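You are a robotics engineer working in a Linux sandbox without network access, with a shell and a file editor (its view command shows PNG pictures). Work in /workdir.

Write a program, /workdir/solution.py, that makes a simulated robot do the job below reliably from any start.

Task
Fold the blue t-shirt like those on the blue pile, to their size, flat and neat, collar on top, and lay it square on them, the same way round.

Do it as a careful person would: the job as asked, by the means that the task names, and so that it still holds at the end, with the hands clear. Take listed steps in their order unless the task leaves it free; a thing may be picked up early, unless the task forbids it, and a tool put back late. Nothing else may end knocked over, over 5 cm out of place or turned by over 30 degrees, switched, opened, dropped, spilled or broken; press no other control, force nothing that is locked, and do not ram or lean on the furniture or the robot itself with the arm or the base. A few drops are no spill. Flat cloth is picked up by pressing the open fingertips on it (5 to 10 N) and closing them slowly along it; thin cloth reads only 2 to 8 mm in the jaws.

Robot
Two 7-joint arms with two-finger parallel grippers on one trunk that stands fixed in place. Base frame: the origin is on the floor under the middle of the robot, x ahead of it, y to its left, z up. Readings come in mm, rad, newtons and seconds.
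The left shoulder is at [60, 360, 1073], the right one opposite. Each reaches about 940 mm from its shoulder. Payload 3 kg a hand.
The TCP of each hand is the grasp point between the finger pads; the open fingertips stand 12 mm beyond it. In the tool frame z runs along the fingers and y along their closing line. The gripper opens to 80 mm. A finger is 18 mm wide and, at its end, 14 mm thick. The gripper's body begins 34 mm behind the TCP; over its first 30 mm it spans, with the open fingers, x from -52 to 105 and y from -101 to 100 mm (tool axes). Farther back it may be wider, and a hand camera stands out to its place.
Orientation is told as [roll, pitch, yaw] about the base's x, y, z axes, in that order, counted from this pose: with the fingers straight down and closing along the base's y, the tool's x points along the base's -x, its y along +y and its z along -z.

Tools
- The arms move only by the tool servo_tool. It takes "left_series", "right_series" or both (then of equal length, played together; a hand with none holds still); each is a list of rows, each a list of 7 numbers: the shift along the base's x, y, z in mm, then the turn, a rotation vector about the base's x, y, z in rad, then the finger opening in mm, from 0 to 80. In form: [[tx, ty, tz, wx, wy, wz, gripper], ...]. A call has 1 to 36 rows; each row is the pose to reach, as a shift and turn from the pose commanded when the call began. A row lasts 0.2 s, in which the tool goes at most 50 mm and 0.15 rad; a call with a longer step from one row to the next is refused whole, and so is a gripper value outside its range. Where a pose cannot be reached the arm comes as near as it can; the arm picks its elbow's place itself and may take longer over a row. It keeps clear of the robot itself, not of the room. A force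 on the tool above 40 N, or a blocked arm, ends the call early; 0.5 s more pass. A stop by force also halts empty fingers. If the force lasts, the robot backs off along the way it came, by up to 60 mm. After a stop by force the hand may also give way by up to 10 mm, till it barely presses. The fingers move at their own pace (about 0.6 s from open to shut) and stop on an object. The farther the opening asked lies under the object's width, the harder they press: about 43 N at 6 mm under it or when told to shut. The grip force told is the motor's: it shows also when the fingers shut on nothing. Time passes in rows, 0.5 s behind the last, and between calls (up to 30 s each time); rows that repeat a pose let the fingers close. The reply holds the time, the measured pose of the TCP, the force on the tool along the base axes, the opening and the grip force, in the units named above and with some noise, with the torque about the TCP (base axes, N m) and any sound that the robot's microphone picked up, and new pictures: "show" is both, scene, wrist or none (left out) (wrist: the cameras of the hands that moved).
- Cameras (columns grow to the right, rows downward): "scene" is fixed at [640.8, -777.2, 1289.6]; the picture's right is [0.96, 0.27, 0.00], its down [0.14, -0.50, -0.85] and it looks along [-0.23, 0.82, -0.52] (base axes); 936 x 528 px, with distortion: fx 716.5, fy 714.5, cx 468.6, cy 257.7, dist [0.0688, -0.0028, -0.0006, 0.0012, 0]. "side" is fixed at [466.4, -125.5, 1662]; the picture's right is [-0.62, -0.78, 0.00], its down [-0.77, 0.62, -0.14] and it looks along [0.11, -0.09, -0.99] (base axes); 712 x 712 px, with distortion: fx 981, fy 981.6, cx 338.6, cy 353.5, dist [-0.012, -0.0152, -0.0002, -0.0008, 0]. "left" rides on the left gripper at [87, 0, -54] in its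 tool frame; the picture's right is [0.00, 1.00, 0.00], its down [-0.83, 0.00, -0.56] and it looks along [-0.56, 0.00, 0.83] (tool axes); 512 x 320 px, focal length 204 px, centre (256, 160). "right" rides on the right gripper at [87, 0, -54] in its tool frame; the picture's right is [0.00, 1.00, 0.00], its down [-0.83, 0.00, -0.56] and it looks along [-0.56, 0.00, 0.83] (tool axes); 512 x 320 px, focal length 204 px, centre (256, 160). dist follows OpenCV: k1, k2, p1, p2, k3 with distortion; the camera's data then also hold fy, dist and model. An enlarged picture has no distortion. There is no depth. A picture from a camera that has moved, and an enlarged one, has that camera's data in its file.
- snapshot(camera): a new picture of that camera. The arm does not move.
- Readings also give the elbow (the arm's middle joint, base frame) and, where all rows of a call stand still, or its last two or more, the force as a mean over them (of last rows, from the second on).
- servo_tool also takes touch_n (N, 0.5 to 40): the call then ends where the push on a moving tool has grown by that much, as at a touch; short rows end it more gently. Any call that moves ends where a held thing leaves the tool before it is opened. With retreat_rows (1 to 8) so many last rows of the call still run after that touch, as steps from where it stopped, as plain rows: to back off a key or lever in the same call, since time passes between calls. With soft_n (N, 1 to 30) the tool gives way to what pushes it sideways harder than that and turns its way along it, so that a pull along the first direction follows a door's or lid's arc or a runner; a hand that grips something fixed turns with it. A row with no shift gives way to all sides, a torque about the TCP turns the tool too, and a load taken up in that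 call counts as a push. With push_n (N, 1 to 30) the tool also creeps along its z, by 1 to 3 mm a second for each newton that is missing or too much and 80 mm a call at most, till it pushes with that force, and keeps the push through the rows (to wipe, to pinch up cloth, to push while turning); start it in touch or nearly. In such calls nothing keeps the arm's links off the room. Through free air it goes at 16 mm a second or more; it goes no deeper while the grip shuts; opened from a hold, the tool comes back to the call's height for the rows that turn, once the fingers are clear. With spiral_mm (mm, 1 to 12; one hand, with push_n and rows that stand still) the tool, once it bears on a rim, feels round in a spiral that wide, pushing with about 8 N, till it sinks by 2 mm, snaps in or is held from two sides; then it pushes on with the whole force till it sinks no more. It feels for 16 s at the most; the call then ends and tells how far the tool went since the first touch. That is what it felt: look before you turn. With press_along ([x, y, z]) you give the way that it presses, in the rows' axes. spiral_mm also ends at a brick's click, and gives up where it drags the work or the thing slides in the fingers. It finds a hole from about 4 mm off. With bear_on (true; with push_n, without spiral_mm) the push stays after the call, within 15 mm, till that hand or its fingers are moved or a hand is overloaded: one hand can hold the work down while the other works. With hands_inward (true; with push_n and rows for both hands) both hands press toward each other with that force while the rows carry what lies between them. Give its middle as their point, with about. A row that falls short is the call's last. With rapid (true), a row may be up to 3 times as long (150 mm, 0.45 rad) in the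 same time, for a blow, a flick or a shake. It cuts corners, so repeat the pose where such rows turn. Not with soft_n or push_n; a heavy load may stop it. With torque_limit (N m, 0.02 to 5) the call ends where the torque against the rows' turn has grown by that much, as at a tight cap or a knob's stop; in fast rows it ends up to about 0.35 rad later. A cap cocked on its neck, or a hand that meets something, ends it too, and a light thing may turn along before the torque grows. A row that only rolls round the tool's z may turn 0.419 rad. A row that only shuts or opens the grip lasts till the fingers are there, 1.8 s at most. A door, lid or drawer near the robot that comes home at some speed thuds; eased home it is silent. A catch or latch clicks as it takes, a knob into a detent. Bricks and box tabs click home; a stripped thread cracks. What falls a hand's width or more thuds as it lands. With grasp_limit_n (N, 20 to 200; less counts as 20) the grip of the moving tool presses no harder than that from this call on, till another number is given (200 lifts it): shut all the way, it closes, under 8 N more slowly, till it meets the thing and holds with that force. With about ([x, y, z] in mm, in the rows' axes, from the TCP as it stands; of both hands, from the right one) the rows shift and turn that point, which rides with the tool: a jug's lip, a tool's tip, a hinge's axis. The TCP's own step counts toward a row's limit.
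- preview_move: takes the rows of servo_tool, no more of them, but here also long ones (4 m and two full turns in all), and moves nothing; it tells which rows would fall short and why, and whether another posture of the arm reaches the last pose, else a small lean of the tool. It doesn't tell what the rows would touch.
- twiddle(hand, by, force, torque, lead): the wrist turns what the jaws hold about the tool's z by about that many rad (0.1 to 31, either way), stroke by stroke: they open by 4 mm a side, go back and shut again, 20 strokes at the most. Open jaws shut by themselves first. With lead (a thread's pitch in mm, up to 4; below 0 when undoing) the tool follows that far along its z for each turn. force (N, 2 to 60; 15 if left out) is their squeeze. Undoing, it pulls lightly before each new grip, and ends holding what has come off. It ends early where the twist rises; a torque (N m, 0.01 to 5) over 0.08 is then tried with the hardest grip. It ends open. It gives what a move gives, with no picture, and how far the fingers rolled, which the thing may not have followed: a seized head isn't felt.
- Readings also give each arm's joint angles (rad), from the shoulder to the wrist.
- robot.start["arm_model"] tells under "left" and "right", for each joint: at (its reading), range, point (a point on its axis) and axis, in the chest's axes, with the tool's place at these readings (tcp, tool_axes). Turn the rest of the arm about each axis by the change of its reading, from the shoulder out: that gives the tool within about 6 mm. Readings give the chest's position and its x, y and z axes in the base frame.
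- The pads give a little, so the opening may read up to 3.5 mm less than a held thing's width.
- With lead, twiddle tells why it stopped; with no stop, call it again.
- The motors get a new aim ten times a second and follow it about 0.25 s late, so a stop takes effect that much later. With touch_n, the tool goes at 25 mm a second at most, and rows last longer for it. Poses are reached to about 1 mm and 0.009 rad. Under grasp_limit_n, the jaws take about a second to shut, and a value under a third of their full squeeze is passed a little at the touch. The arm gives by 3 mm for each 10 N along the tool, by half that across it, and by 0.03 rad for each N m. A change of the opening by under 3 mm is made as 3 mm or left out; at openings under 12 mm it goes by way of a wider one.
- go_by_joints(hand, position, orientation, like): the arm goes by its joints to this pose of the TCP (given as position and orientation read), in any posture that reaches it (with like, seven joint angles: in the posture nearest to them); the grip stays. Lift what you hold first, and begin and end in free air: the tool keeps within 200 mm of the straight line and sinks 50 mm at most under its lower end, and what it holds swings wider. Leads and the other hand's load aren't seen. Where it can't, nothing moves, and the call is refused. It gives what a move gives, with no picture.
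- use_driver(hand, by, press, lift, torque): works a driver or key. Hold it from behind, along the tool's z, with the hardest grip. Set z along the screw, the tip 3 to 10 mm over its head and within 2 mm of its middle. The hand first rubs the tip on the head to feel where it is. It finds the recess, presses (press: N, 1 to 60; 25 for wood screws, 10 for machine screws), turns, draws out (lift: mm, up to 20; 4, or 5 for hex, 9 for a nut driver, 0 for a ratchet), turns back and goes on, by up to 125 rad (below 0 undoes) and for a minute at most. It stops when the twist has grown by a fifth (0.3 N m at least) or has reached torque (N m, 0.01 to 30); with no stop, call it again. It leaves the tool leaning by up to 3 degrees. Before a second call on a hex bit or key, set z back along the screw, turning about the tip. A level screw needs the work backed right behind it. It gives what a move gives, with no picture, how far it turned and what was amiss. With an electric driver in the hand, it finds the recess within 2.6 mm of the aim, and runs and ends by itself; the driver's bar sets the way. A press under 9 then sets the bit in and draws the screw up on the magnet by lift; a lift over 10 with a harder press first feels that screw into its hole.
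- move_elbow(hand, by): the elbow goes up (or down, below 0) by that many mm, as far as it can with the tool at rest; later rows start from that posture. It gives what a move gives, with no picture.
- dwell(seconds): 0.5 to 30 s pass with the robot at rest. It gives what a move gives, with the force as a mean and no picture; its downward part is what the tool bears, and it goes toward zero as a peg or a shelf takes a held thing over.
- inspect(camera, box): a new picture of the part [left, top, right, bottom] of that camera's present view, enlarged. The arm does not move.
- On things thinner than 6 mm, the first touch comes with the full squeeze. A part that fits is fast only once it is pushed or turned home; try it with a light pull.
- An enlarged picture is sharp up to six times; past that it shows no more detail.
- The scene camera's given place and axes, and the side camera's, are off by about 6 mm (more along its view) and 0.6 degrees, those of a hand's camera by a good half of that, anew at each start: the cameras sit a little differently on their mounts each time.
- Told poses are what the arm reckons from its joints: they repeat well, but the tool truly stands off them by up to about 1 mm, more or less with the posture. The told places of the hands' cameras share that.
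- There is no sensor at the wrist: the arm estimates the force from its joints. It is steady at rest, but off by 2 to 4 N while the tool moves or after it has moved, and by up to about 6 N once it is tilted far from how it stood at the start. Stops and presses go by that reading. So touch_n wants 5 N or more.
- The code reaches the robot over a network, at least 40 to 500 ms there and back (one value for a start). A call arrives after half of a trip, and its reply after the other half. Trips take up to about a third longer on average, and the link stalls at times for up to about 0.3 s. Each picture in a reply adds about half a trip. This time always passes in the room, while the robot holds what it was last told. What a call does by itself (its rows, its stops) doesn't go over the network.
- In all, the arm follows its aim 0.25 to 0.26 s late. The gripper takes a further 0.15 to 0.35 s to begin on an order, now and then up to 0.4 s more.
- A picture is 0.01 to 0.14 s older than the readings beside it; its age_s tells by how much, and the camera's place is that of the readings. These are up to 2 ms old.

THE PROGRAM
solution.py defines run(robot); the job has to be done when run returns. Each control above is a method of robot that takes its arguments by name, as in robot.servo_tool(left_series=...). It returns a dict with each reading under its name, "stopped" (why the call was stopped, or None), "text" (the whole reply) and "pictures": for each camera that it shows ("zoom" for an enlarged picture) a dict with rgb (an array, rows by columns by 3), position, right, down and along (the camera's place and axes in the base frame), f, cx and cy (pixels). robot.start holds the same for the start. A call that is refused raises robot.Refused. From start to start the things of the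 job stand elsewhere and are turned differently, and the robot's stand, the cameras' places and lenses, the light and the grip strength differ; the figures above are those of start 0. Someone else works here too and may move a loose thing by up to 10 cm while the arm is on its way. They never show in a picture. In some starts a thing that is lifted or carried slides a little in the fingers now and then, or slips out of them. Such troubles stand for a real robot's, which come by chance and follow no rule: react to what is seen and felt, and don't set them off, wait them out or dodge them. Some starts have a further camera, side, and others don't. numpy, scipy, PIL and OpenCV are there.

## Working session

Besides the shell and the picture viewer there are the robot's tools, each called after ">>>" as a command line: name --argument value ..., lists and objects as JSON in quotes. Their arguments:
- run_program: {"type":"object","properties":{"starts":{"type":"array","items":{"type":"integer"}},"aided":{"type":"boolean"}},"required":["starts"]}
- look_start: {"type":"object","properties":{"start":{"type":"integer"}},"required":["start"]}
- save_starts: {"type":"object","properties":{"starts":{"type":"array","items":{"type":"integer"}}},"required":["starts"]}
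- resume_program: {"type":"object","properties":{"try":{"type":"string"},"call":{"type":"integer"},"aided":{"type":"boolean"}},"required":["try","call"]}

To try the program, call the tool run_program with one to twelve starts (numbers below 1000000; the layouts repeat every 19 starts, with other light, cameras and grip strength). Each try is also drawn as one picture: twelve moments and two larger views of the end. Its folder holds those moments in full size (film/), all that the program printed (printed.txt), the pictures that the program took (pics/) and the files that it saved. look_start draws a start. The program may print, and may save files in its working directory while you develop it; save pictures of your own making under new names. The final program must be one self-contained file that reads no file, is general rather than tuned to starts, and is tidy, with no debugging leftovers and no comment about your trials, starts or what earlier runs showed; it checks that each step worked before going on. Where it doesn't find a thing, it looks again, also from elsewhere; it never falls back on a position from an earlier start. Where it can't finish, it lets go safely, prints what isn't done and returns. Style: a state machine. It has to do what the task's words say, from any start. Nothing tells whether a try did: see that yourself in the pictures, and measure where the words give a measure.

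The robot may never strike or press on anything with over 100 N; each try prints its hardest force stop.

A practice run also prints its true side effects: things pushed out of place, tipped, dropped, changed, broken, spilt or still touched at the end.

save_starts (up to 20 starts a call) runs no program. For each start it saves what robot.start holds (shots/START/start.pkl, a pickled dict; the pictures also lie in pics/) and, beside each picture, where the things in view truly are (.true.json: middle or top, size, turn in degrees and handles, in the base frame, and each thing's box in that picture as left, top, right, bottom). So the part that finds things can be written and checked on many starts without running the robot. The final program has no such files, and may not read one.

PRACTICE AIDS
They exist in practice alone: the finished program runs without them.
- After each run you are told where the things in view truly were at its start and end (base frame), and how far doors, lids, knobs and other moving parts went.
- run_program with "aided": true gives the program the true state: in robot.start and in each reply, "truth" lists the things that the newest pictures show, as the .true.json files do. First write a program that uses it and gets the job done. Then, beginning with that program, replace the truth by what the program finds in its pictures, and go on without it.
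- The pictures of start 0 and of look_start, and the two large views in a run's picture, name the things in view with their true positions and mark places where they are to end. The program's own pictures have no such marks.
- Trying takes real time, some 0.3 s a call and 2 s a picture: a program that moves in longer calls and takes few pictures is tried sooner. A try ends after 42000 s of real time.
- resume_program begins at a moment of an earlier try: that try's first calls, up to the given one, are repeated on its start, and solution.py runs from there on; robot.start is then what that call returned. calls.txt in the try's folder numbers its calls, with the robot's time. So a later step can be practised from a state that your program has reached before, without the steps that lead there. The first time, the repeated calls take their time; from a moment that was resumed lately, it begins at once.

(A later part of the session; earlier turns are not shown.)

```bash
cd /workdir; cat dev/c_eyes.py dev/d_shirt.py
```

```text
# ---------------------------------------------------------------- pictures
# Pictures are redrawn as seen from straight above: rows run toward the robot,
# columns to its right.

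CELL = 1.5
FAR, LEFT = 1150.0, 600.0
GRID = np.stack(np.meshgrid(FAR - CELL * np.arange(700), LEFT - CELL * np.arange(1000),
                            indexing="ij"), -1)
ZOOMS = ([128, 0, 384, 160], [128, 60, 384, 220])
FINGERS_ROW = 220
MAT_TINT = (1.29, 1.15)  # green over red and over blue, in white light


def cell(xy):
    """Row and column of base-frame points."""
    index = np.rint((np.array([FAR, LEFT]) - np.asarray(xy)[..., :2]) / CELL).astype(int)
    return (np.clip(index[..., 0], 0, GRID.shape[0] - 1),
            np.clip(index[..., 1], 0, GRID.shape[1] - 1))


def filled(outline):
    area = np.zeros(GRID.shape[:2], "u1")
    cv2.fillPoly(area, [np.stack(cell(outline)[::-1], 1)], 1)
    return area > 0


def grown(mask, by):
    return cv2.distanceTransform((~mask).astype("u1"), cv2.DIST_L2, 5) <= by / CELL


def blobs(mask, least):
    """Connected parts of at least that area, largest first."""
    labels, _ = ndi.label(ndi.binary_opening(mask, iterations=2))
    areas = np.bincount(labels.ravel()) * CELL ** 2
    return [labels == k for k in np.argsort(-areas) if k and areas[k] >= least]


def lobes(mask, neck):
    """The parts of a mask that are joined by less than that width."""
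    cores, count = ndi.label(~grown(~mask, neck / 2))
    nearest = ndi.distance_transform_edt(cores == 0, return_distances=False, return_indices=True)
    return [mask & (cores[tuple(nearest)] == k) for k in range(1, count + 1)]


def sample(picture, points):
    """The picture's colours at a grid of points in the room; black where it does not see them."""
    ray = points - np.asarray(picture["position"])
    depth = np.maximum(ray @ np.asarray(picture["along"]), 1e-3)
    u = picture["f"] * (ray @ np.asarray(picture["right"])) / depth + picture["cx"] - 0.5
    v = picture["f"] * (ray @ np.asarray(picture["down"])) / depth + picture["cy"] - 0.5
    height, width = picture["rgb"].shape[:2]
    colours = cv2.remap(picture["rgb"], u.astype("f4"), v.astype("f4"), cv2.INTER_LINEAR)
    return colours * ((u >= 0) & (u <= width - 1) & (v >= 0) & (v <= height - 1))[..., None]


def level_of(pictures, region, levels):
    """The height at which two pictures agree best over a grid of places."""
    def detail(picture, z):
        grey = sample(picture, np.dstack([region, np.full(region.shape[:2], z)])).mean(2)
        seen = ndi.binary_erosion(grey > 0, iterations=6)
        return np.tanh((ndi.gaussian_filter(grey, 1) - ndi.gaussian_filter(grey, 3)) / 3) * seen

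    def agreement(z):
        a, b = (detail(picture, z) for picture in pictures)
        both = (a != 0) & (b != 0)
        return np.sum(a * b) / np.sqrt(np.sum(a[both] ** 2) * np.sum(b[both] ** 2) + 1)

    return float(max(levels, key=agreement))


class View:
    """Pictures of one camera pose, redrawn on the level plane at height z."""

    def __init__(self, pictures, z):
        self.z, self.eye = z, np.asarray(pictures[0]["position"])
        points = np.dstack([GRID, np.full(GRID.shape[:2], z)])
        self.rgb = np.zeros(points.shape, np.uint8)
        for picture in pictures:
            colours = sample(picture, points)
            seen = colours.any(2)
            both = seen & self.rgb.any(2)
            exposure = self.rgb[both].mean() / colours[both].mean() if both.any() else 1.0
            self.rgb[seen] = np.clip(colours[seen] * exposure, 0, 255)
        self.seen = ndi.binary_erosion(self.rgb.any(2), iterations=3)
        r, g, b = np.moveaxis(cv2.GaussianBlur(self.rgb, (0, 0), 1).astype(float) + 3, -1, 0)
        mat = (g > 1.12 * r) & (g > b)
        if mat.sum() > 5000:
            r = r * np.clip(np.median(g[mat] / r[mat]) / MAT_TINT[0], 0.85, 1.15)
            b = b * np.clip(np.median(g[mat] / b[mat]) / MAT_TINT[1], 0.85, 1.15)
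        self.light = (r + g + b) / 3
        self.blue = (b / g > 1.22) & (b / r > 1.45)
        self.green = (g / r > 1.13) & (g / b > 1.05)
        self.yellow = (r / b > 1.7) & (g / b > 1.4)
        self.grey = np.maximum.reduce([r, g, b]) < 1.3 * np.minimum.reduce([r, g, b])

    def shown_at(self, xy, z):
        """Where points at height z appear in this view."""
        return self.eye[:2] + (xy - self.eye[:2]) * (self.eye[2] - self.z) / (self.eye[2] - z)

    def with_print(self, cloth):
        """A blue mask together with the yellow and white print in it."""
        between = ~grown(~grown(cloth, 45), 45)
        white = self.grey & (self.light > 1.9 * np.median(self.light[cloth]))
        ink = grown(between & (self.yellow | white), 4) & between
        return blobs(ndi.binary_fill_holes(cloth | ink), 0)[0]


# ---------------------------------------------------------------- the shirt
# Shirt coordinates: along, from the collar's tips to the hem, and across.

HALF_OUTLINE = np.array([[16, 0], [12, 32], [0, 52], [17, 66], [40, 131], [104, 246], [180, 196],
                         [168, 160], [427, 161]], float)
OUTLINE = np.vstack([HALF_OUTLINE, (HALF_OUTLINE * [1, -1])[:0:-1]])


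def resample(loop, spacing):
    """Evenly spaced points round a closed line, with their outward normals."""
    loop = np.asarray(loop, float)
    ahead = np.roll(loop, -1, 0)
    if np.sum(loop[:, 0] * ahead[:, 1] - loop[:, 1] * ahead[:, 0]) < 0:
        loop = loop[::-1]
    closed = np.vstack([loop, loop[:1]])
    run = np.r_[0, np.cumsum(np.linalg.norm(np.diff(closed, axis=0), axis=1))]
    marks = np.linspace(0, run[-1], max(8, int(run[-1] / spacing)), endpoint=False)
    points = np.stack([np.interp(marks, run, closed[:, k]) for k in (0, 1)], 1)
    tangent = ndi.gaussian_filter1d(points, 4.0 / spacing, axis=0, order=1, mode="wrap")
    normals = tangent[:, ::-1] * [1, -1]
    return points, normals / np.maximum(np.linalg.norm(normals, axis=1, keepdims=True), 1e-9)


EDGE, EDGE_NORMALS = resample(OUTLINE, 5.0)
NECK, NECK_NORMALS = EDGE[EDGE[:, 0] < 34], EDGE_NORMALS[EDGE[:, 0] < 34]


class Patch:
    """A piece of cloth in a view from above."""

    def __init__(self, view, blue):
        self.mask = mask = view.with_print(blue)
        gears = blobs(view.yellow & mask, 300)
        self.gear = GRID[gears[0]].mean(0) if gears else None
        self.points = GRID[mask]
        self.centre = self.points.mean(0)
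        self.area = mask.sum() * CELL ** 2
        rim = max(cv2.findContours(mask.astype("u1"), cv2.RETR_EXTERNAL, cv2.CHAIN_APPROX_NONE)[0],
                  key=len)[:, 0]
        self.edge, self.normals = resample(GRID[rim[:, 1], rim[:, 0]], 3.0)
        self.tree = cKDTree(np.c_[self.edge, 12 * self.normals])

    def inward(self, tip, radius=35):
        return unit(self.points[np.linalg.norm(self.points - tip, axis=1) < radius].mean(0) - tip)

    def inside_edge(self, near, depth):
        """The point that deep inside the nearest bit of the edge."""
        rim = self.edge[np.argmin(np.linalg.norm(self.edge - near, axis=1))]
        return rim + depth * self.inward(rim)

    def corners(self):
        """(sharpness, point) of the outline's outward corners, sharpest first."""
        before, after = np.roll(self.edge, 10, 0) - self.edge, np.roll(self.edge, -10, 0) - self.edge
        bend = -np.sum((before + after) * self.normals, 1) / 60
        peaks = (bend == ndi.maximum_filter1d(bend, 13, mode="wrap")) & (bend > 0.35)
        return sorted(zip(bend[peaks], self.edge[peaks]), key=lambda item: -item[0])


class Frame:
    """Coordinates on the table: along a direction from an origin, and across to its left."""

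    def __init__(self, origin, direction):
        self.origin, self.direction = np.asarray(origin, float), direction

    def place(self, points):
        return self.origin + np.asarray(points, float) @ turn(self.direction).T

    def own(self, points):
        return (np.asarray(points, float) - self.origin) @ turn(self.direction)


class Oblong(Frame):
    """The rectangle of a folded patch, from the middle of its end that lies against the direction."""

    def __init__(self, patch, direction):
        for _ in range(3):
            off = wrap(np.arctan2(*patch.normals.T[::-1]) - direction - np.pi / 2, np.pi)
            direction += np.mean(off[np.abs(off) < 0.3]) if (np.abs(off) < 0.3).any() else 0.0
        edge, normals = patch.edge @ turn(direction), patch.normals @ turn(direction)
        left, right = (side * np.percentile(side * edge[side * normals[:, 1] > 0.8, 1], 70) for side in (1, -1))
        super().__init__(turn(direction) @ [edge[:, 0].min(), (left + right) / 2], direction)
        self.patch, self.width = patch, left - right
        self.length, self.breadth = np.ptp(edge, axis=0)
        self.fill = patch.area / (self.length * self.width)

    def middle(self):
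        return self.place([self.length / 2, 0])

    def outline(self):
        return self.place([[a * self.length, c * self.width / 2]
                           for a, c in ((0, 1), (1, 1), (1, -1), (0, -1))])


def find_neck(patch, frame):
    """(fit from 0 to 1, the point between the collar's tips) for a shirt that lies about in that frame."""
    origins = frame.place(np.mgrid[-30:76:3, -45:46:3].reshape(2, -1).T)
    found = []
    for direction in frame.direction + np.linspace(-0.21, 0.21, 7):
        points = origins[:, None] + NECK @ turn(direction).T
        normals = np.broadcast_to(12 * NECK_NORMALS @ turn(direction).T, points.shape)
        apart = patch.tree.query(np.dstack([points, normals]), distance_upper_bound=14)[0]
        fit = np.clip(1 - apart / 14, 0, 1).mean(1)
        found.append((fit.max(), origins[np.argmax(fit)]))
    return max(found, key=lambda item: item[0])


def find_hem(patch):
    """The hem's corners, left one first as seen from the collar, or None.

    The hem is a straight edge of the body's width with a straight side square to each end.
    """
    def straight(first, count):
        run = patch.edge[(first + np.sign(count) * np.arange(abs(count) + 1)) % len(patch.edge)]
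        line = Frame(run[0], angle(run[-1] - run[0]))
        return line, np.abs(line.own(run)[:, 1]).max()

    corners = [patch.tree.query(np.r_[tip, 0, 0])[1] for _, tip in patch.corners()]
    best = (1.0, None)
    for first in corners:
        for last in corners:
            count = (last - first) % len(patch.edge)
            length = dist(patch.edge[first], patch.edge[last])
            if not 255 < length < 345 or 3 * count > length + 45:
                continue
            hem, bow = straight(first, count)
            sides = straight(first - 6, -30), straight(last + 6, 30)
            skew = [wrap(side.direction - hem.direction - np.pi / 2) for side, _ in sides]
            width = dist(*(side.place([45, 0]) for side, _ in sides))
            flaw = max(bow / 22, max(np.abs(skew)) / 0.5, abs(skew[0] - skew[1]) / 0.5,
                       max(bow for _, bow in sides) / 12, abs(width - 315) / 40)
            best = min(best, (flaw, patch.edge[[last, first]]), key=lambda item: item[0])
    return best[1]
```

```bash
cd /workdir; sed -n 1,260p dev/e_job.py
```

```text
# ---------------------------------------------------------------- the job

TOUCH = 13.0  # height of the TCP when the fingertips touch
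SHIRT_LENGTH = 427.0
HEM_SPAN = 284.0
NEAREST = 250.0  # cloth hangs no nearer to the robot than this
CLOSE_LEAN = 0.3
MOST_LIFTS = 30


def report(*words):
    print(*words)


def hand_line(left, right):
    """The direction from the right hand's place to the left one's."""
    return np.pi / 2 + wrap(angle(left - right) - np.pi / 2)


def area_points(outline):
    """Points spread over the edge and the inside of an outline."""
    outline = np.asarray(outline, "f4")
    low, high = outline.min(0), outline.max(0)
    grid = np.mgrid[low[0]:high[0]:35, low[1]:high[1]:35].reshape(2, -1).T
    inner = [p for p in grid if cv2.pointPolygonTest(outline, tuple(p), True) > 15]
    return np.vstack([resample(outline, 25)[0], *inner])


def trapezium(near, near_half, far, far_half):
    return area_points([[near, -near_half], [far, -far_half], [far, far_half], [near, near_half]])


class Job:
    """The state machine: each state does one step, checks it and returns the next state."""

    def __init__(self, robot):
        self.robot, self.arms = robot, Arms(robot)
        self.holding, self.twist = set(), {}
        self.lifts = self.misses = self.ropes = self.spreads = self.hem_lays = self.folds = self.placings = 0
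        self.table = self.pile = self.pile_top = None
        self.shirt = self.grip = self.axis = self.spot = self.packet = None
        self.clutter = self.room = None
        self.pile_moved = False

    # ------------------------------------------------------------ looking

    def go(self, goals):
        """Take hands to their poses; one that is idle and empty goes aside."""
        idle = {h: parked(h) for h in HANDS if h not in goals and h not in self.holding}
        level = self.table + 160 if self.table else max(self.arms.pose[h][2] for h in HANDS)
        return self.arms.travel({**idle, **goals}, level)

    def snapshot(self, hand):
        picture = self.robot.snapshot(camera=hand)["pictures"][hand]
        return {**picture, "rgb": picture["rgb"][:FINGERS_ROW]}

    def photograph(self, hand, eye, zooms=ZOOMS):
        """Pictures with the hand's camera looking straight down from eye."""
        pose = np.array([0, 0, 0, -SIDE[hand] * np.pi, 0.55, 0, 80])
        pose[:3] = eye - tool_axes(pose) @ CAMERA
        other = balls(OTHER[hand], self.arms.pose[OTHER[hand]])
        while self.holding and gap(balls(hand, pose), other) < 50 and abs(pose[1] - eye[1]) < 250:
            pose[1] += 25 * SIDE[hand]
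        self.go({hand: pose})
        return [self.snapshot(hand)] + [self.robot.inspect(camera=hand, box=box)["pictures"]["zoom"] for box in zooms]

    def look(self, above=3.0, ahead=0.0):
        """See the work place anew with a free hand's camera, and find the shirt in it."""
        hand = "left" if "right" in self.holding else "right"
        x, y = max(self.edge + 120, 430) + ahead, self.middle[1] + 50 * SIDE[hand] * len(self.holding)
        for eye in ([x, y], [x - 90, y - 100], [x + 100, y + 200]):
            view = View(self.photograph(hand, at(eye, self.table + (540 if self.holding else 580))), self.table + above)
            top = view.shown_at(self.pile.outline(), self.pile_top)
            pile = filled(cv2.convexHull(np.vstack([self.pile.outline(), top]).astype("f4"))[:, 0])
            self.pile_moved = not self.holding and grown(view.blue | view.yellow, 25)[filled(top)].mean() < 0.96
            cloth = blobs(view.blue & ~grown(pile, 10) & self.worktop, 4000)
            if cloth:
                self.shirt = Patch(view, cloth[0])
                if not self.holding:
                    self.map_clutter(view, self.shirt.mask)
                return self.shirt
        self.shirt = None
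        return None

    def map_clutter(self, view, shirt):
        """Note what else stands on the table, and how much room is left round it."""
        things = view.seen & ~view.green & ~view.grey & ~grown(shirt, 8) & (GRID[..., 0] > self.edge + 15)
        self.clutter = self.clutter & ~(view.seen & ~grown(shirt, 8))
        for thing in blobs(things, 150):
            self.clutter |= thing
        taken = self.clutter | filled(self.pile.outline()) | (~self.worktop & (GRID[..., 0] > self.edge))
        self.room = CELL * (ndi.distance_transform_edt(~taken) - ndi.distance_transform_edt(taken))

    def heights(self, points):
        """How high things may stand at these places."""
        own = self.pile.own(points[:, :2]) - [self.pile.length / 2, 0]
        on_pile = np.all(np.abs(own) < [self.pile.length / 2 + 15, self.pile.width / 2 + 15], axis=1)
        return np.where(on_pile, self.pile_top + 5, self.table + 55 * self.clutter[cell(points)])

    def find_spot(self, footprint, reaches, directions, inside, least=0.0):
        """The frame in which a footprint keeps clearest of other things and within the arms' reach.

        reaches holds (hand, point, farthest); the points inside have to be well on the table,
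        and at least that far ahead of the robot.
        """
        origins = GRID[::7, ::7].reshape(-1, 2)
        origins = origins[(np.abs(origins[:, 0] - self.edge - 130) < 150)
                          & (np.abs(origins[:, 1] - self.middle[1]) < 400)]
        best = (np.inf, None)
        for direction in directions:
            places = origins[:, None] + footprint @ turn(direction).T
            cost = np.sum(np.clip(20 - self.room[cell(places)], 0, None) ** 2, 1) / 60
            cost += np.sum(np.clip(self.edge + 20 - places[..., 0], 0, None), 1) / 15
            cost += 40 * abs(direction - np.mean(directions))
            nearest = origins[:, 0] + np.min(np.asarray(inside) @ turn(direction)[0])
            cost += 30 * np.clip(max(self.edge + 35, least) - nearest, 0, None) + 0.7 * (origins[:, 0] - self.edge)
            for hand, point, farthest in reaches:
                away = np.linalg.norm(origins + turn(direction) @ point - shoulder(hand)[:2], axis=1)
                cost += 2 * np.clip(away - farthest, 0, None) + 0.5 * np.clip(330 - away, 0, None)
                cost += 0.1 * np.clip(away - farthest + 80, 0, None)
            if cost.min() < best[0]:
                best = (cost.min(), Frame(origins[np.argmin(cost)], direction))
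        return best[1]

    # ------------------------------------------------------------ handling

    def plan(self, grips, slack=np.pi / 2, base=None):
        """(cost, poses) for pinching at {hand: (place, yaw)}, or None."""
        z = (base or self.table) + TOUCH + 2
        return plan_pinch({h: (at(xy, z), yaw) for h, (xy, yaw) in grips.items()}, slack, self.heights,
                          {h: self.arms.pose[h] for h in self.holding})

    def plan_pair(self, left, right, slack=np.pi / 2, base=None):
        """A pinch with both hands, each closing across the line between them."""
        line = hand_line(left, right)
        if not -0.5 < line < np.pi + 0.2 or min(left[0], right[0]) < self.edge + 12:
            return None
        plan = self.plan({"left": (left, line - np.pi), "right": (right, line)}, slack, base)
        lifted = plan and {h: pose + 110 * np.eye(7)[2] for h, pose in plan[1].items()}
        return plan if plan and arms_gap(lifted) > 5 else None

    def pinch(self, poses, opening=36.0):
        """Press the open fingertips on the cloth and close them; True if every hand has cloth."""
        arms = self.arms
        self.lifts += 1
        high = {h: np.r_[pose[:2], pose[2] + 110, pose[3:6], opening] for h, pose in poses.items()}
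        if not (self.go(high) and arms.move({h: {"z": poses[h][2] + 65} for h in poses})):
            return False
        for hand, pose in poses.items():
            for _ in range(2):
                arms.move({hand: {"z": pose[2] - 3}, "step": 10}, touch_n=5)
                if arms.pose[hand][2] < pose[2] + 30:
                    break
        still = {h: {} for h in poses}
        shut = {h: {"grip": 0} for h in poses}
        if not arms.move({**still, "rows": 4}, {**shut, "rows": 5}, {**still, "rows": 2}, push_n=7):
            arms.move({**shut, "rows": 5})
        self.holding |= set(poses)
        line = hand_line(arms.place("left"), arms.place("right"))
        self.twist.update({h: arms.pose[h][3] - line for h in poses})
        self.misses = 0 if self.has_cloth(poses) else self.misses + 1
        return not self.misses

    def has_cloth(self, hands):
        return all(self.arms.width(h) > 0.6 for h in hands)

    def carry(self, *legs, **options):
        """Move with cloth in the fingers; True if it is still there."""
        return self.arms.move(*legs, **options) and self.has_cloth(self.holding)

    def let_go(self, hands, opening=30.0):
        hands = list(hands)
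        self.holding -= set(hands)
        if hands:
            self.arms.move({**{h: {"grip": opening} for h in hands}, "rows": 1},
                           {**{h: {} for h in hands}, "rows": 3},
                           {**{h: {"z": self.arms.pose[h][2] + 60} for h in hands}, "step": 25})

    def pair_leg(self, middle, line, span, z, **options):
        """A leg that has the hands span apart on a line; close together, their wrists lean apart."""
        return {**{h: {"p": at(middle + SIDE[h] * span / 2 * heading(line), z), "yaw": line + self.twist[h],
                       "lean": -SIDE[h] * heading(line) * CLOSE_LEAN * (span < 200)} for h in HANDS}, **options}

    def close_pair(self, left, right, base):
        """Poses for pinching at two places that lie close together."""
        line = hand_line(left, right)
        return {h: within_reach(h, np.array([*place, base + TOUCH + 2, line - np.pi * (h == "left"),
                                             *(-SIDE[h] * CLOSE_LEAN * heading(line)), 40.0]))
                for h, place in zip(HANDS, (left, right))}

    def above_things(self, legs):
        """The legs, raised where the hands would come down on the table, the pile or the clutter."""
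        for k, leg in enumerate(legs):
            for hand, rows in self.arms.rows(legs[:k + 1]).items():
                for pose in rows[-2:] if hand in leg and "p" in leg[hand] else ():
                    deep = sunk(pose - 8 * np.eye(7)[2], np.vstack([FINGERTIPS * [2, 1, 1], UNDERSIDE]), self.heights)
                    leg[hand]["p"] = at(leg[hand]["p"], max(leg[hand]["p"][2], pose[2] + deep if deep else 0))
        return legs

    @staticmethod
    def farthest(leg):
        return max(dist(leg[h]["p"][:2], shoulder(h)[:2]) for h in HANDS)

    def span(self):
        return dist(self.arms.place("left")[:2], self.arms.place("right")[:2])

    def hang(self, over, aim, height, span):
        """Lift the cloth with both hands till it hangs over a place, the hands on the line aim."""
        arms = self.arms
        left, right = arms.place("left")[:2], arms.place("right")[:2]
        middle, apart, line = (left + right) / 2, dist(left, right), hand_line(left, right)
        ways, low = [], min(arms.pose[h][2] for h in HANDS)
        for twist in (self.twist, {"left": -np.pi, "right": 0.0}):
            for rise in ([0.6, 0.9, 1, 1, 1], [0.25, 0.35, 0.55, 0.85, 1], [0.2, 0.2, 0.25, 0.4, 1]):
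                self.twist = twist
                legs = [{h: {"z": max(arms.pose[h][2], self.table + 100)} for h in HANDS}]
                for t, part in zip(np.linspace(0, 1, 5), rise):
                    legs.append(self.pair_leg(middle + (over - middle) * t, line + (aim - line) * t,
                                              apart + (span - apart) * t, max(self.table + height * part, low)))
                    for h in HANDS:
                        legs[-1][h]["lean"] = arms.pose[h][4:6] * min(1.0, 2 - 2 * part)
                ways.append((min(arms.clearance(legs), 20), legs, twist))
        clear, legs, self.twist = max(ways, key=lambda way: way[0])
        return clear > -10 and self.carry(*legs)

    def lay(self, spot, aim, depth, span, far):
        """Touch the hanging cloth down that far along a spot, and draw it out to the spot's origin.

        An end that comes to the table's edge is then set back from it.
        """
        def leg(along, height, **options):
            return self.pair_leg(spot.place([along, 0]), aim, span, self.table + height, **options)

        while far > 220 and self.farthest(leg(far, 0)) > 905:
            far -= 10
        steep, back = min(depth - 35, far - 20), max(0.0, self.edge + 50 - spot.origin[0])
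        return self.carry(*self.above_things([
            leg(far, depth + 50), leg(far, depth + 50, rows=3), leg(far - 10, depth, step=30),
            leg(far - 55, steep, step=30), leg(90, 105, step=35), leg(30, 50, step=35), leg(0, 30, step=20),
            leg(back / 2, 30 + back / 4, step=20), leg(back, 25, step=20)]))

    def spread_spot(self, span, depth):
        ends = [[0, span / 2], [0, -span / 2]]
        reaches = [("left", ends[0], 820), ("right", ends[1], 820), ("left", [depth, span / 2], 900),
                   ("right", [depth, -span / 2], 900), ("left", [330, 145], 840), ("right", [330, -145], 840)]
        shape = [[-15, span / 2], [-15, -span / 2], [100, -175], [depth, -175], [depth, 175], [100, 175]]
        return self.find_spot(area_points(shape), reaches, np.linspace(-0.2, 0.3, 6), np.add(ends, [60, 0]), NEAREST + 80)

    # ------------------------------------------------------------ states

    def survey(self):
        """Find the mat, the table's height and its edge."""
        z = min(self.arms.pose[h][2] for h in HANDS)
        for x, y in ((430, -20), (650, 150), (650, -250)):
            pictures = [self.photograph("right", np.array([x, y - shift, 1340.0]), ())[0] for shift in (0, 220)]
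            rows, columns = cell([[x + 380, y + 150], [x + 50, y - 370]])
            rough = level_of(pictures, GRID[rows[0]:rows[1], columns[0]:columns[1]], np.arange(z - 550, z - 50, 5.0))
            view = View(pictures, rough)
            mats = blobs(ndi.binary_closing(view.green, iterations=3), 60000)
            if not mats:
```

```bash
cd /workdir; sed -n 260,510p dev/e_job.py
```

```text
            if not mats:
                continue
            low, high = np.percentile(GRID[mats[0]], [0.2, 99.8], axis=0)
            bare = np.minimum(ndi.distance_transform_edt(mats[0]) * CELL, 90)
            away = np.linalg.norm(GRID - shoulder("right")[:2], axis=2)
            spot = GRID[np.unravel_index(np.argmax(bare - np.abs(away - 600) / 8), bare.shape)]
            self.table = rough
            self.table = self.feel("right", spot, rough + 45, rough - 30)
            if self.table is not None:
                self.edge, self.middle = low[0] - 22, (low + high) / 2 + [0, 130]
                self.worktop = np.all((GRID > low - [150, 0]) & (GRID < high + [80, 330]), axis=2)
                self.clutter = np.zeros_like(self.worktop)
                return self.find_pile
        report("Not done: the table's mat was not found.")
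        return None

    def feel(self, hand, place, highest, lowest):
        """The height of the surface at a place, by touch; None if nothing is met."""
        pose = within_reach(hand, np.array([*place, highest + TOUCH, -SIDE[hand] * 1.7, 0, 0, 20]))
        self.go({hand: pose + [0, 0, 100, 0, 0, 0, 0]})
        self.arms.move({hand: aim_at(pose)})
        self.arms.move({hand: {"z": lowest + TOUCH}, "step": 3}, touch_n=6)
        return self.arms.place(hand)[2] - TOUCH if self.arms.now["stopped"] else None

    def pile_pictures(self, near):
        return self.photograph("left", at([max(near[0] - 20, 400), near[1]], self.table + 540))

    def measure_pile(self, pictures, top):
        """The pile's rectangle, from its fold toward its collar; None if nothing like it shows."""
        view = View(pictures, top - 8)
        found = []
        parts = [part for cloth in blobs(view.blue, 20000) for part in lobes(view.with_print(cloth), 70)]
        for cloth in (blob for part in parts for blob in blobs(part & view.blue, 15000)):
            patch = Patch(view, cloth)
            if patch.gear is not None:
                box = cv2.boxPoints(cv2.minAreaRect(patch.points.astype("f4")))
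                long_side = max(box[1] - box[0], box[2] - box[1], key=np.linalg.norm)
                pile = Oblong(patch, angle(long_side * np.sign(long_side @ (patch.centre - patch.gear))))
                if pile.fill > 0.85 and 1.05 < pile.length / pile.width < 1.45:
                    found.append(pile)
        if self.pile:
            found = [pile for pile in found if dist(pile.middle(), self.pile.middle()) < 140]
        return max(found, key=lambda pile: pile.fill, default=None)

    def find_pile(self):
        """Tell the pile from the crumpled shirt by its straight sides, and feel its height."""
        for shift in (300, 100, 500, -100):
            eye = [self.edge + 200, min(self.middle[1] + shift, 350)]
            pile = self.measure_pile(self.pile_pictures(eye), self.table + 40)
            if not pile:
                continue
            pictures = self.pile_pictures(pile.middle())
            top = self.feel("left", pile.middle(), self.table + 85, self.table + 8)
            pile = top and self.measure_pile(pictures, top)
            if pile:
                self.pile, self.pile_top = pile, top
                return self.assess
        report("Not done: the pile of folded shirts was not found.")
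        return None

    def assess(self):
        """With empty hands, see how the shirt lies and choose the next step."""
        self.let_go(self.holding)
        if self.lifts > MOST_LIFTS:
            report("Not done: the shirt could not be spread, folded and laid on the pile.")
            return None
        if not self.look():
            return self.clear_pile
        if self.pile_moved:
            self.lifts += 1
            return self.find_pile
        hem = find_hem(self.shirt)
        state = hem is not None and self.choose_by_hem(hem)
        if not state and self.shirt.area > 60000 and self.spreads < 3:
            state = self.choose_pair()
        return state or self.hang_by_corner

    def choose_by_hem(self, hem):
        """The next step for a shirt whose hem shows, or None."""
        direction = angle(hem[0] - hem[1]) - np.pi / 2
        frame = Frame(hem.mean(0) - SHIRT_LENGTH * heading(direction), direction)
        if self.shirt.gear is None and abs(wrap(direction)) < 0.7 and self.lies_flat(frame):
            self.folds = 0
            return self.fold_sides
        if self.hem_lays > 3:
            return None
        depth = P("hem", 12) + 7 * (self.misses % 3)
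        places = [self.shirt.inside_edge(tip - 16 * side * heading(direction + np.pi / 2) + 8 * heading(direction), 0)
                  - depth * heading(direction) for side, tip in zip((1, -1), hem)]
        plan = self.plan_pair(*places) or self.plan_pair(*places[::-1])
        self.grip = plan and plan[1]
        return plan and self.hang_by_hem

    def lies_flat(self, frame):
        """Find the shirt's axis, from its collar; True if the outline is that of an open shirt."""
        fit, neck = find_neck(self.shirt, frame)
        axis = Frame(neck, angle(frame.place([SHIRT_LENGTH, 0]) - neck))
        own = axis.own(self.shirt.edge)
        bands = [own[np.abs(own[:, 0] - along) < 20, 1] for along in (120, 250, 340)]
        if fit < 0.65 or own[:, 0].max() < 380 or min(map(len, bands)) < 10:
            return False
        self.axis = Frame(neck, axis.direction + (bands[2].max() + bands[2].min()) / 2 / 340)
        return all(np.ptp(band) > 292 and min(band.max(), -band.min()) > 135 for band in bands)

    def corner_places(self):
        """(worth, tip, place to pinch) for the corners of the shirt that lie well on the table."""
        found = []
        for sharpness, tip in self.shirt.corners():
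            place = tip + (26 + 14 * (self.misses % 3)) * self.shirt.inward(tip)
            if place[0] > self.edge + 15:
                found.append((sharpness - max(0.0, 40 - self.room[cell(place)]) / 15, tip, place))
        return found

    def choose_pair(self):
        """A corner that hung lowest is a true one; with the one farthest from it, it opens the shirt."""
        corners = self.corner_places()
        pairs = [(a[0] + b[0] + max(a[1][0], b[1][0]) / 120 + dist(a[1], b[1]) / 150, a[2], b[2])
                 for a in corners for b in corners
                 if dist(a[1], b[1]) > 260 and max(a[1][0], b[1][0]) > self.shirt.centre[0] + 40]
        for _, left, right in sorted(pairs, key=lambda pair: -pair[0])[:8]:
            plan = self.plan_pair(left, right)
            if plan:
                self.grip = plan[1]
                return self.spread
        return None

    def best_corner(self, hand, merit):
        """Poses for pinching the corner of most merit that the hand can get at."""
        best = (-np.inf, None)
        for worth, tip, place in self.corner_places():
            if all(dist(tip, self.arms.place(h)[:2]) > 140 for h in self.holding):
                plan = self.plan({hand: (place, yaw_to_face(hand, place - tip))})
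                if plan:
                    best = max(best, (worth + merit(tip) - 0.03 * plan[0], plan[1]), key=lambda item: item[0])
        return best[1]

    def hang_by_corner(self):
        """Begin anew from a corner in the right hand."""
        self.ropes = 2 if self.shirt.area < 60000 else 1 + self.lifts % 2
        self.spreads = self.hem_lays = 0
        self.grip = self.best_corner("right", lambda tip: 0.0)
        return self.draw_out

    def draw_out(self):
        """Hang the shirt from the right hand and draw it out on the table like a rope."""
        if not (self.grip and self.pinch(self.grip, 44)):
            self.lifts += not self.grip
            return self.assess
        self.ropes -= 1
        reaches = [("right", [410, 0], 850), ("left", [410, 0], 790), ("right", [0, 0], 780)]
        spot = self.find_spot(trapezium(-30, 50, 440, 100), reaches, np.linspace(0.5, 1.3, 9), [[-20, 50]])

        def leg(along, height, **options):
            return {"right": {"p": at(spot.place([along, 0]), self.table + height), "yaw": spot.direction,
                              "lean": (0, 0)}, **options}

        if not self.carry({"right": {"z": self.table + 400}}, leg(410, 570), leg(410, 570, rows=2), leg(380, 490),
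                          leg(0, 130, step=35)):
            return self.recover
        self.twist["right"] = 0.0
        return self.take_tail

    def take_tail(self):
        """Take the drawn-out shirt by its other end, which is a true corner."""
        if not self.look():
            return self.recover
        held = self.arms.place("right")[:2]
        if self.ropes <= 0:
            self.grip = self.best_corner("left", lambda tip: dist(tip, held) / 150)
            return self.spread
        self.carry({"right": {"z": self.table + 60}})
        self.let_go(["right"], 60)
        self.grip = self.best_corner("right", lambda tip: dist(tip, held) / 150)
        return self.draw_out

    def spread(self):
        """Stretch the shirt between two of its corners and lay it out toward the robot."""
        if not self.grip:
            return self.recover
        if not self.pinch(self.grip, 44):
            self.let_go(self.grip, 44)
            return self.take_tail if self.holding and self.misses < 3 else self.recover
        self.spreads += 1
        spot = self.spread_spot(450, 330)
        over, aim = spot.place([230, 0]), spot.direction + np.pi / 2
        if not self.hang(over, aim, 500, np.clip(self.span(), 240, 440)):
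            return self.recover
        self.arms.move(self.pair_leg(over, aim, 470, self.table + 500, step=20), touch_n=6)
        span = self.span() - 20
        depth = 330 if span > 400 else 430
        spot = self.spread_spot(span, depth)
        laid = self.has_cloth(HANDS) and self.lay(spot, spot.direction + np.pi / 2, depth, span, depth + 30)
        return self.assess if laid else self.recover

    def recover(self):
        """After a slip or a stop, put the shirt down on the free part of the mat."""
        kept = [h for h in ("right", "left") if h in self.holding and self.has_cloth([h])][:1]
        self.let_go(self.holding - set(kept), 60)
        self.lifts += 1
        for hand in kept:
            self.go({})
            spot = self.find_spot(trapezium(0, 130, 300, 130), [(hand, [230, 0], 800)], [0.0], [[0, 0]])
            self.arms.move({hand: {"z": self.table + 560}}, {hand: {"p": at(spot.place([230, 0]), self.table + 560)}},
                           {hand: {"p": at(spot.place([70, 0]), self.table + 110)}})
        return self.assess

    def hem_leg(self, along, height, **options):
        return self.pair_leg(self.spot.place([along, 0]), self.spot.direction + np.pi / 2, HEM_SPAN,
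                             self.table + height, **options)

    def hang_by_hem(self):
        """Hang the shirt by its hem, lay its chest down, and see which face is up."""
        if not self.pinch(self.grip, 34):
            return self.assess
        self.hem_lays += 1
        reaches = [(h, [SHIRT_LENGTH - 17, HEM_SPAN / 2 * SIDE[h]], 885) for h in HANDS]
        spot = self.spot = self.find_spot(area_points(OUTLINE), reaches, np.linspace(-0.4, 0.4, 9),
                                          [[50, 70], [50, -70]], NEAREST + 160)
        leg, first = self.hem_leg, max(-45.0, NEAREST - spot.origin[0])
        if not (self.hang(spot.place([130, 0]), spot.direction + np.pi / 2, 500, HEM_SPAN)
                and self.carry(leg(first, 500), leg(first, 500, rows=3), leg(first + 10, 420, step=30),
                               leg(35, 385, step=30), leg(245, 185, step=30))):
            return self.recover
        chest = np.linalg.norm(GRID - spot.place([125, 0]), axis=2) < 90
        for hand in HANDS:
            if blobs(View([self.snapshot(hand)], self.table + 8).yellow & chest, 500):
                return self.lay_sideways
        return self.lay_away

    def lay_away(self):
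        """Draw the shirt out away from the robot."""
        end = SHIRT_LENGTH - 10
        legs = [self.hem_leg(end - 55, 66, step=30), self.hem_leg(end, 22, step=20)]
        return self.assess if self.carry(*self.above_things(legs)) else self.recover

    def lay_sideways(self):
        """Lay the hem's corners one behind the other, so that the hands can change places."""
        ends = [[0, HEM_SPAN / 2], [0, -HEM_SPAN / 2]]
        reaches = [(h, end, 860) for h in HANDS for end in ends]
        spot = self.find_spot(trapezium(-60, 170, 300, 160), reaches, [0.1 - np.pi / 2], ends)
        aim = spot.direction + np.pi / 2
        laid = (self.carry(self.hem_leg(190, 470)) and self.hang(spot.place([150, 0]), aim, 470, HEM_SPAN)
                and self.lay(spot, aim, 410, HEM_SPAN, 270))
        return self.assess if laid else self.recover
```

```bash
cd /workdir; cat dev/f_fold.py dev/x_dev.py dev/y_hooks.py dev/z_exp.py mk.sh summ.sh fold.py tops.py
```

```text
    def fold_over(self, tip, slant):
        """Fold the edge at a point of the axis's frame in to the pile's width, with one hand."""
        across = heading(self.axis.direction + np.pi / 2)
        crease = np.sign(tip[1]) * (self.pile.width / 2 + P("half", 5))
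        for nearer in range(0, 90, 15):
            place = self.shirt.inside_edge(self.axis.place(tip - [nearer, 0]), 13 + 8 * (self.misses % 3))
            source = self.axis.own(place)
            target = self.axis.place([source[0] - slant, 2 * crease - source[1]])
            plans = [[self.plan({h: (p, yaw_to_close(h, across))}, 0.8) for p in (place, target)] for h in HANDS]
            plans = [pair for pair in plans if all(pair)]
            if plans:
                break
        else:
            return
        poses = min(plans, key=lambda pair: pair[0][0] + pair[1][0])[0][1]
        hand, = poses
        if self.pinch(poses, 32):
            rise = min(0.75 * abs(source[1] - crease), 70)
            self.carry(*self.above_things([
                {hand: {"p": at(place + (target - place) * (1 - np.cos(t)) / 2,
                                self.table + TOUCH + 12 * t / np.pi + rise * np.sin(t))}, "step": 25}
                for t in np.linspace(0, np.pi, 9)[1:]]))
        self.let_go(self.holding, 24)

    def fold_sides(self):
        """Fold in what is wider than the pile: first the sides of the body, then the sleeves."""
        own = self.axis.own(self.shirt.edge)
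        for along, slant in ((P("along", 345), P("cone", 5)), (120, 0)):
            aside = np.clip(0.3 * np.abs(own[:, 0] - along), 0, None) + 200 * (np.abs(own[:, 0] - along) > 45)
            tips = [own[np.argmax(side * own[:, 1] - aside)] for side in (1, -1)]
            tips = [tip for tip in tips if abs(tip[1]) > self.pile.width / 2 + 35]
            if tips:
                self.folds += 1
                for tip in tips:
                    self.fold_over(tip, slant)
                return self.fold_sides if self.folds < 5 and self.look(above=6) else self.begin_anew
        return self.fold_in_half

    def begin_anew(self):
        """A fold has gone wrong: open the shirt again."""
        self.let_go(self.holding)
        self.lifts += 1
        self.hem_lays = self.spreads = 0
        return self.assess

    def end_places(self, oblong, inset, depth):
        """Two places at the near end of a folded shirt, inside its sides and that deep inside its edge."""
        own, half = oblong.own(oblong.patch.edge), oblong.width / 2 - inset
        return [oblong.place([own[np.abs(own[:, 1] - across) < 5, 0].min() + depth, across])
                for across in (half, -half)]

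    def as_wide_as_pile(self, oblong):
        return self.pile.width - 15 < oblong.width and oblong.breadth < self.pile.width + P("broad", 34)

    def fold_in_half(self):
        """Draw the strip toward the robot and lay its collar end over its hem."""
        strip = Oblong(self.shirt, self.axis.direction)
        if not (self.as_wide_as_pile(strip) and 375 < strip.length < 450 and self.shirt.gear is None):
            return self.begin_anew
        places = self.end_places(strip, 18, 14 + 8 * (self.misses % 3))
        if not self.pinch(self.close_pair(*places, self.table), 32):
            self.let_go(self.holding)
            return self.fold_in_half if self.misses < 3 and self.look(above=6) else self.begin_anew
        held, span = strip.own(places)[:, 0].mean(), dist(*places)
        crease = self.pile.length + P("crease", 26)
        upper = crease - held

        def leg(along, height, **options):
            return self.pair_leg(strip.place([along, 0]), strip.direction + np.pi / 2, span + 2, self.table + height,
                                 step=25, **options)

        back = 0
        while back < 170 and self.farthest(leg(crease + upper - back, 0)) > 820:
            back += 10
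        crease -= back
        legs = [leg(held - back + 8, 55)]
        legs += [leg(crease - upper * 0.9 * np.cos(t), 25 + 0.8 * upper * np.sin(t)) for t in np.linspace(0.6, 2.6, 6)]
        if not self.carry(*self.above_things([*legs, leg(crease + upper - 15, 38)])):
            return self.recover
        self.let_go(HANDS, 24)
        self.axis, self.placings = strip, 0
        return self.put_on_pile

    def shift_packet(self, places, base, direction, target, level):
        """Take the packet by the corners of its fold, and draw it out so that they come to a target's origin."""
        if not self.pinch(self.close_pair(*places, base), 60):
            return False
        source, span = Frame(np.mean(places, 0), direction), dist(*places) + 4
        length = self.packet.length - 22

        def leg(frame, along, z, **options):
            return self.pair_leg(frame.place([along, 0]), frame.direction + np.pi / 2, span, z, **options)

        top = self.pile_top + length + 50
        far = length + 15
        while far > 120 and self.farthest(leg(target, far, 0)) > 905:
            far -= 5
        laid = self.carry(leg(source, 20, base + 90, step=25), leg(source, 110, base + 200, step=30),
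                          leg(source, 130, top, step=30), leg(target, far, top, step=35), leg(target, far, top, rows=4),
                          leg(target, far - 5, level + length + 10, step=20),
                          leg(target, far - 45, level + length - 20, step=25),
                          leg(target, 25, level + 55, step=25), leg(target, 0, level + 26, step=15))
        self.grip = [self.arms.place(h)[:2] for h in HANDS]
        if laid:
            self.let_go(HANDS, 44)
        return laid

    def put_on_pile(self):
        """Measure the pile and the packet, and lay the one square on the other."""
        pile = self.measure_pile(self.pile_pictures(self.pile.middle()), self.pile_top)
        if not pile:
            return self.find_pile
        self.pile = pile
        if not self.look(above=15, ahead=120):
            return self.begin_anew
        packet = self.packet = Oblong(self.shirt, self.axis.direction)
        if not (self.as_wide_as_pile(packet) and -22 < packet.length - pile.length < 40 and self.shirt.gear is not None):
            return self.begin_anew
        self.placings += 1
        target = Frame(pile.place([(pile.length - packet.length) / 2 + 19, 0]), pile.direction)
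        if self.shift_packet(self.end_places(packet, 22, P("deep", 22)), self.table, packet.direction, target, self.pile_top):
            return self.check
        if 0 < self.misses < 3:
            self.let_go(self.holding, 44)
            return self.put_on_pile
        return self.recover

    def check(self):
        """See that nothing sticks out from the pile, and that the print lies where the pile's does."""
        pile = self.pile
        whole = self.measure_pile(self.pile_pictures(pile.middle()), self.pile_top + 20)
        if whole:
            beyond = np.abs(pile.own(whole.patch.edge) - [pile.length / 2, 0]).max(0) - [pile.length / 2, pile.width / 2]
            if beyond.max() < P("beyond", 25) and dist(whole.patch.gear, pile.patch.gear) < 25:
                report("Done: the shirt lies folded on the pile.")
                return None
        if self.lifts > MOST_LIFTS:
            report("Not done: the folded shirt does not lie square on the pile.")
            return None
        return self.take_back

    def take_back(self):
        """Bring the packet back to the mat, to lay it again."""
        target = Frame(self.packet.place([0, 0]), self.packet.direction)
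        if not self.shift_packet(self.grip, self.pile_top, self.pile.direction, target, self.table):
            return self.recover
        return self.put_on_pile if self.placings < 3 else self.begin_anew

    def clear_pile(self):
        """The shirt is not on the mat: if it has come to lie on the pile, take it off."""
        top = self.feel("left", self.pile.middle(), self.pile_top + 90, self.pile_top - 10)
        plan = top and top > self.pile_top + 4 and self.plan({"left": (self.pile.middle(), 0.0)}, base=top)
        if not plan:
            report("Not done: the shirt was not found.")
            return None
        self.pinch(plan[1], 50)
        return self.recover


def run(robot):
    job = Job(robot)
    state = job.survey
    while state:
        state = state()
    job.let_go(job.holding)
    job.go({})
# ================= development hooks
import time, pickle
T0 = time.time()
def LOG(*a):
    with open('log.txt', 'a') as f: print(*a, file=f)
def I(v): return np.rint(np.asarray(v, float)).astype(int).tolist()
class Spy:
    def __init__(s, robot): s.robot = robot; s.start = robot.start; s.Refused = robot.Refused; s.n = 0; s.t = robot.start['time_s']; s.truth = None; s.k = 0; s.seed = int(abs(robot.start['left_position'][0]*10 + robot.start['right_position'][1]*10))
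    def __getattr__(s, name):
        f = getattr(s.robot, name)
        def call(**kw):
            r = f(**kw); s.n += 1; s.t = r.get('time_s', s.t)
            for l in r['text'].split('\n'):
                if name == 'move_elbow' and l.startswith('time_s'): LOG('   elbow', kw['hand'], np.round(r[kw['hand']+'_joint angles'], 1))
                elif name != 'move_elbow' and 'out of reach' in l or (l.startswith('stopped') and 'as was asked' not in l): LOG('   !! #%d' % s.n, l[:210])
            for t in r.get('truth') or []:
                if t['name'] == 'blue t-shirt': s.truth = t
            return r
        return call
    def tr(s):
        t = s.truth
        if t: LOG('   truth', I(t['own_corners'] + [t['neck']]) if 'own_corners' in t else '', {k: v for k, v in t.items() if k not in ('name', 'own_corners', 'neck', 'box', 'handles')})
def report(*w): LOG('REPORT', *w)
_J = Job; _V = View; CUR = {}
class View(_V):
    def __init__(s, pictures, z):
        super().__init__(pictures, z)
        if len(pictures) > 2:
            job = CUR['job']; job.robot.k += 1
            cv2.imwrite('top_%02d_%s.jpg' % (job.robot.k, CUR['last']), s.rgb[..., ::-1], [1, 95])
def state_line(job, *a):
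    r = job.arms.now
    LOG('[%.0f/%.0f #%d]' % (time.time()-T0, job.robot.t, job.robot.n), *a)
class Job(_J):
    def __init__(s, robot): super().__init__(Spy(robot)); CUR['job'] = s; CUR['last'] = 'start'; CUR['state'] = ''
    def pinch(s, poses, *a):
        ok = super().pinch(poses, *a); r = s.arms.now; CUR['last'] = CUR['state']
        LOG('   pinch', {h[0]: (I(r[h+'_position']), r[h+'_grip_width'], np.round(p[3:6], 1).tolist(), round(r[h+'_joint angles'][2], 1)) for h, p in poses.items()})
        return ok
    def look(s, *a, **k):
        p = super().look(*a, **k); t = s.robot.truth
        if p: LOG('   look %d area %d gear %s' % (s.robot.k, p.area/1000, None if p.gear is None else I(p.gear)), t and (I(t['own_corners']+[t['neck']]) if 'own_corners' in t else '', t.get('lies_open'), t.get('top_z')))
        return p
    def lies_flat(s, frame):
        ok = super().lies_flat(frame); LOG('   flat', ok, 'fit %.2f' % find_neck(s.shirt, frame)[0], s.axis and (I(s.axis.origin), round(s.axis.direction, 2))); return ok
    def as_wide_as_pile(s, o):
        own = o.own(o.patch.edge)
        prof = [(I(own[np.abs(own[:, 0] - a) < 8, 1].max()), I(own[np.abs(own[:, 0] - a) < 8, 1].min())) for a in np.linspace(45, o.length - 20, 7)]
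        LOG('   oblong L %.0f W %.0f B %.0f fill %.2f' % (o.length, o.width, o.breadth, o.fill), I(o.origin), '%.2f' % o.direction, ' '.join('%d/%d' % p for p in prof), 'gear', o.patch.gear is not None and I(o.own(o.patch.gear)))
        return super().as_wide_as_pile(o)
    def snapshot(s, hand):
        p = super().snapshot(hand)
        if CUR['state'] == 'hang_by_hem': cv2.imwrite('face_%d_%s.jpg' % (s.robot.n, hand), p['rgb'][..., ::-1])
        return p
    def check(s):
        n = super().check(); s.robot.tr(); shot('end%d' % s.robot.n); w = CUR.get('whole'); pile = s.pile
        if w: own = pile.own(w.patch.edge); LOG('   CHECK along', I([own[:, 0].min(), own[:, 0].max() - pile.length]), 'across', I([own[:, 1].max() - pile.width / 2, -own[:, 1].min() - pile.width / 2]), 'gear', I(pile.own(w.patch.gear) - pile.own(pile.patch.gear)))
        return None if STOP else n
    def find_spot(s, *a):
        f = super().find_spot(*a); LOG('   spot', I(f.origin), '%.2f' % f.direction); return f
    def measure_pile(s, pics, top):
        p = CUR['whole'] = super().measure_pile(pics, top)
        LOG('   pile', p and (I(p.middle()), '%.1f' % (np.degrees(p.direction)-90), I([p.width, p.length]), '%.2f' % p.fill), 'top %.0f table %.0f edge %.0f' % (top, s.table, s.edge)); return p
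    def let_go(s, hands, *a):
        if hands: LOG('   let go', {h[0]: (I(s.arms.place(h)), s.arms.width(h)) for h in hands})
        return super().let_go(hands, *a)
def run(robot):
    job = Job(robot); state = getattr(job, FIRST) if isinstance(FIRST, str) else FIRST(job)
    try:
        while state and time.time()-T0 < TLIMIT:
            CUR['state'] = state.__name__; state_line(job, state.__name__)
            state = state()
            if STOP > 1 and state and state.__name__ in ('assess', 'recover', 'begin_anew') and CUR['state'].startswith(('fold', 'put')):
                job.let_go(job.holding); job.look(); break
        job.let_go(job.holding); job.go({}); job.robot.tr()
    except Exception:
        import traceback; LOG(traceback.format_exc())
FIRST = 'survey'; TLIMIT = 4200; MOST_LIFTS = 13; TRIAL = {}; COUNT = {}; STOP = False
def P(name, default):
    v = TRIAL.get(name)
    if v is None: return default
    COUNT[name] = COUNT.get(name, -1) + 1
    v = v[(CUR['job'].robot.seed if isinstance(v, list) else COUNT[name]) % len(v)]; COUNT[name] and isinstance(TRIAL[name], list) or LOG('   P', name, v); return v
def shot(name):
    job = CUR['job']; 'Fake' in str(job.robot.robot) or cv2.imwrite('shot_%s.jpg' % name, job.robot.snapshot(camera='scene')['pictures']['scene']['rgb'][..., ::-1])
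STOP = 1; TLIMIT = 6600; MOST_LIFTS = 24
TRIAL = {'along': [360, 340, 320], 'cone': [0, 8], 'hem': [8, 8, 13, 13, 13, 8, 8], 'broad': [60], 'deep': [22, 22, 14, 14, 22]}
#!/bin/sh
# mk.sh parts... : concatenate dev parts into solution.py
cd /workdir; cat dev/a_geom.py dev/b_arms.py dev/c_eyes.py > solution.py
for f in "$@"; do cat dev/$f.py >> solution.py; done
python3 -m py_compile solution.py
#!/bin/sh
# summ.sh RUN : one line of states per start
for d in /workdir/runs/$1_*; do echo "$(basename $d | cut -d_ -f2) $(grep -E '^\[|REPORT|Error' $d/log.txt | sed -E 's/^\[[^]]*\] //; s/hang_by_corner/HC/; s/draw_out/ro/; s/take_tail/tt/; s/spread/SP/; s/assess/a/; s/hang_by_hem/HEM/; s/lay_away/LA/; s/begin_anew/ANEW/; s/lay_sideways/SIDE/; s/survey|find_pile//; s/fold_sides/FS/; s/fold_in_half/FH/; s/put_on_pile/PUT/' | tr '\n' ' ') $(grep '^\[' $d/log.txt | tail -1 | cut -d']' -f1)]"; grep '!!' $d/log.txt | cut -c1-170 | head -${2:-3}; done
# fold.py RUN starts... : per start the flat shirt, each fold view, the packet and the end, in one row
exec(open('/workdir/offl.py').read())
rows=[]; N=int(__import__('os').environ.get('N',6)); W=int(__import__('os').environ.get('W',310))
for s in sys.argv[2:]:
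    d='runs/%s_start%s'%(sys.argv[1],s); L=open(d+'/log.txt').read()
    m=list(re.finditer(r'look (\d+) area[^\n]*\n   flat True fit \S+ \(\[(\S+), (\S+)\]',L))
    if not m: continue
    m=m[-1] if 'LAST' in __import__('os').environ else m[0]; k0=int(m[1]); c=np.array([float(m[2])+205,float(m[3])])
    pile=eval(re.findall(r'pile \((\[.*?\])',L)[1]); looks={int(a) for a in re.findall(r'look (\d+) area',L)}
    ims=[]
    for f in sorted(glob.glob(d+'/top_*')):
        k=int(f.split('top_')[1][:2])
        if k<k0 or (k not in looks and 'put_on' not in f): continue
        cc,r=(c,250) if k in looks else (pile,170)
        im=cv2.imread(f); i,j=cell(cc); R=int(r/CELL); im=cv2.copyMakeBorder(im,R,R,R,R,0)[i:i+2*R,j:j+2*R]
        im=cv2.resize(cv2.convertScaleAbs(im,alpha=min(2,105/max(1,np.median(im)))),(W,W),interpolation=cv2.INTER_AREA)
        cv2.putText(im,'%s/%02d'%(s,k),(3,14),0,.5,(0,255,255),1); ims.append(im)
    ims=ims[:N]; rows.append(np.hstack(ims+[np.zeros((W,W,3),'u1')]*(N-len(ims))))
cv2.imwrite('v/a.jpg',np.vstack(rows),[1,90])
import sys,glob,cv2,numpy as np,os
# tops.py width ncols files...: crops of top views round the mat (placed by the try's first look)
def box(f):
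    im=cv2.imread(sorted(glob.glob(os.path.dirname(f)+'/top_0[1-4]_start*') or [f])[-1]); g=cv2.GaussianBlur(im,(0,0),1).astype(float)+3
    gr=(g[...,1]/g[...,0]>1.05)&(g[...,1]/g[...,2]>1.15)
    gr=cv2.morphologyEx(gr.astype('u1'),cv2.MORPH_OPEN,np.ones((9,9),'u1'))
    r,c=np.nonzero(gr); return int(np.percentile(r,99.5))+45,int(np.percentile(c,0.5))
def crop(f,S=int(os.environ.get('S',480)),H=int(os.environ.get('H',400)),L=int(os.environ.get('L',60))):
    r1,c0=box(f); c0-=L; im=cv2.copyMakeBorder(cv2.imread(f),300,300,300,300,0)
    im=im[r1-H+300:r1+300,c0+300:c0+S+300]; return cv2.convertScaleAbs(im,alpha=min(2,95/max(1,np.median(im))))
w=int(sys.argv[1]); nc=int(sys.argv[2]); fs=sys.argv[3:]
ims=[crop(f) for f in fs]; h=int(w*ims[0].shape[0]/ims[0].shape[1]); nr=(len(fs)+nc-1)//nc; M=np.zeros((nr*h,nc*w,3),'u1')
for k,f in enumerate(fs):
    t=cv2.resize(ims[k],(w,h),interpolation=cv2.INTER_AREA); cv2.putText(t,f.split('start',1)[1].replace('top_','')[:-4][:16],(3,14),0,.5,(0,255,255),1)
    M[k//nc*h:k//nc*h+h,k%nc*w:k%nc*w+w]=t
cv2.imwrite('v/a.jpg',M,[1,88])
```

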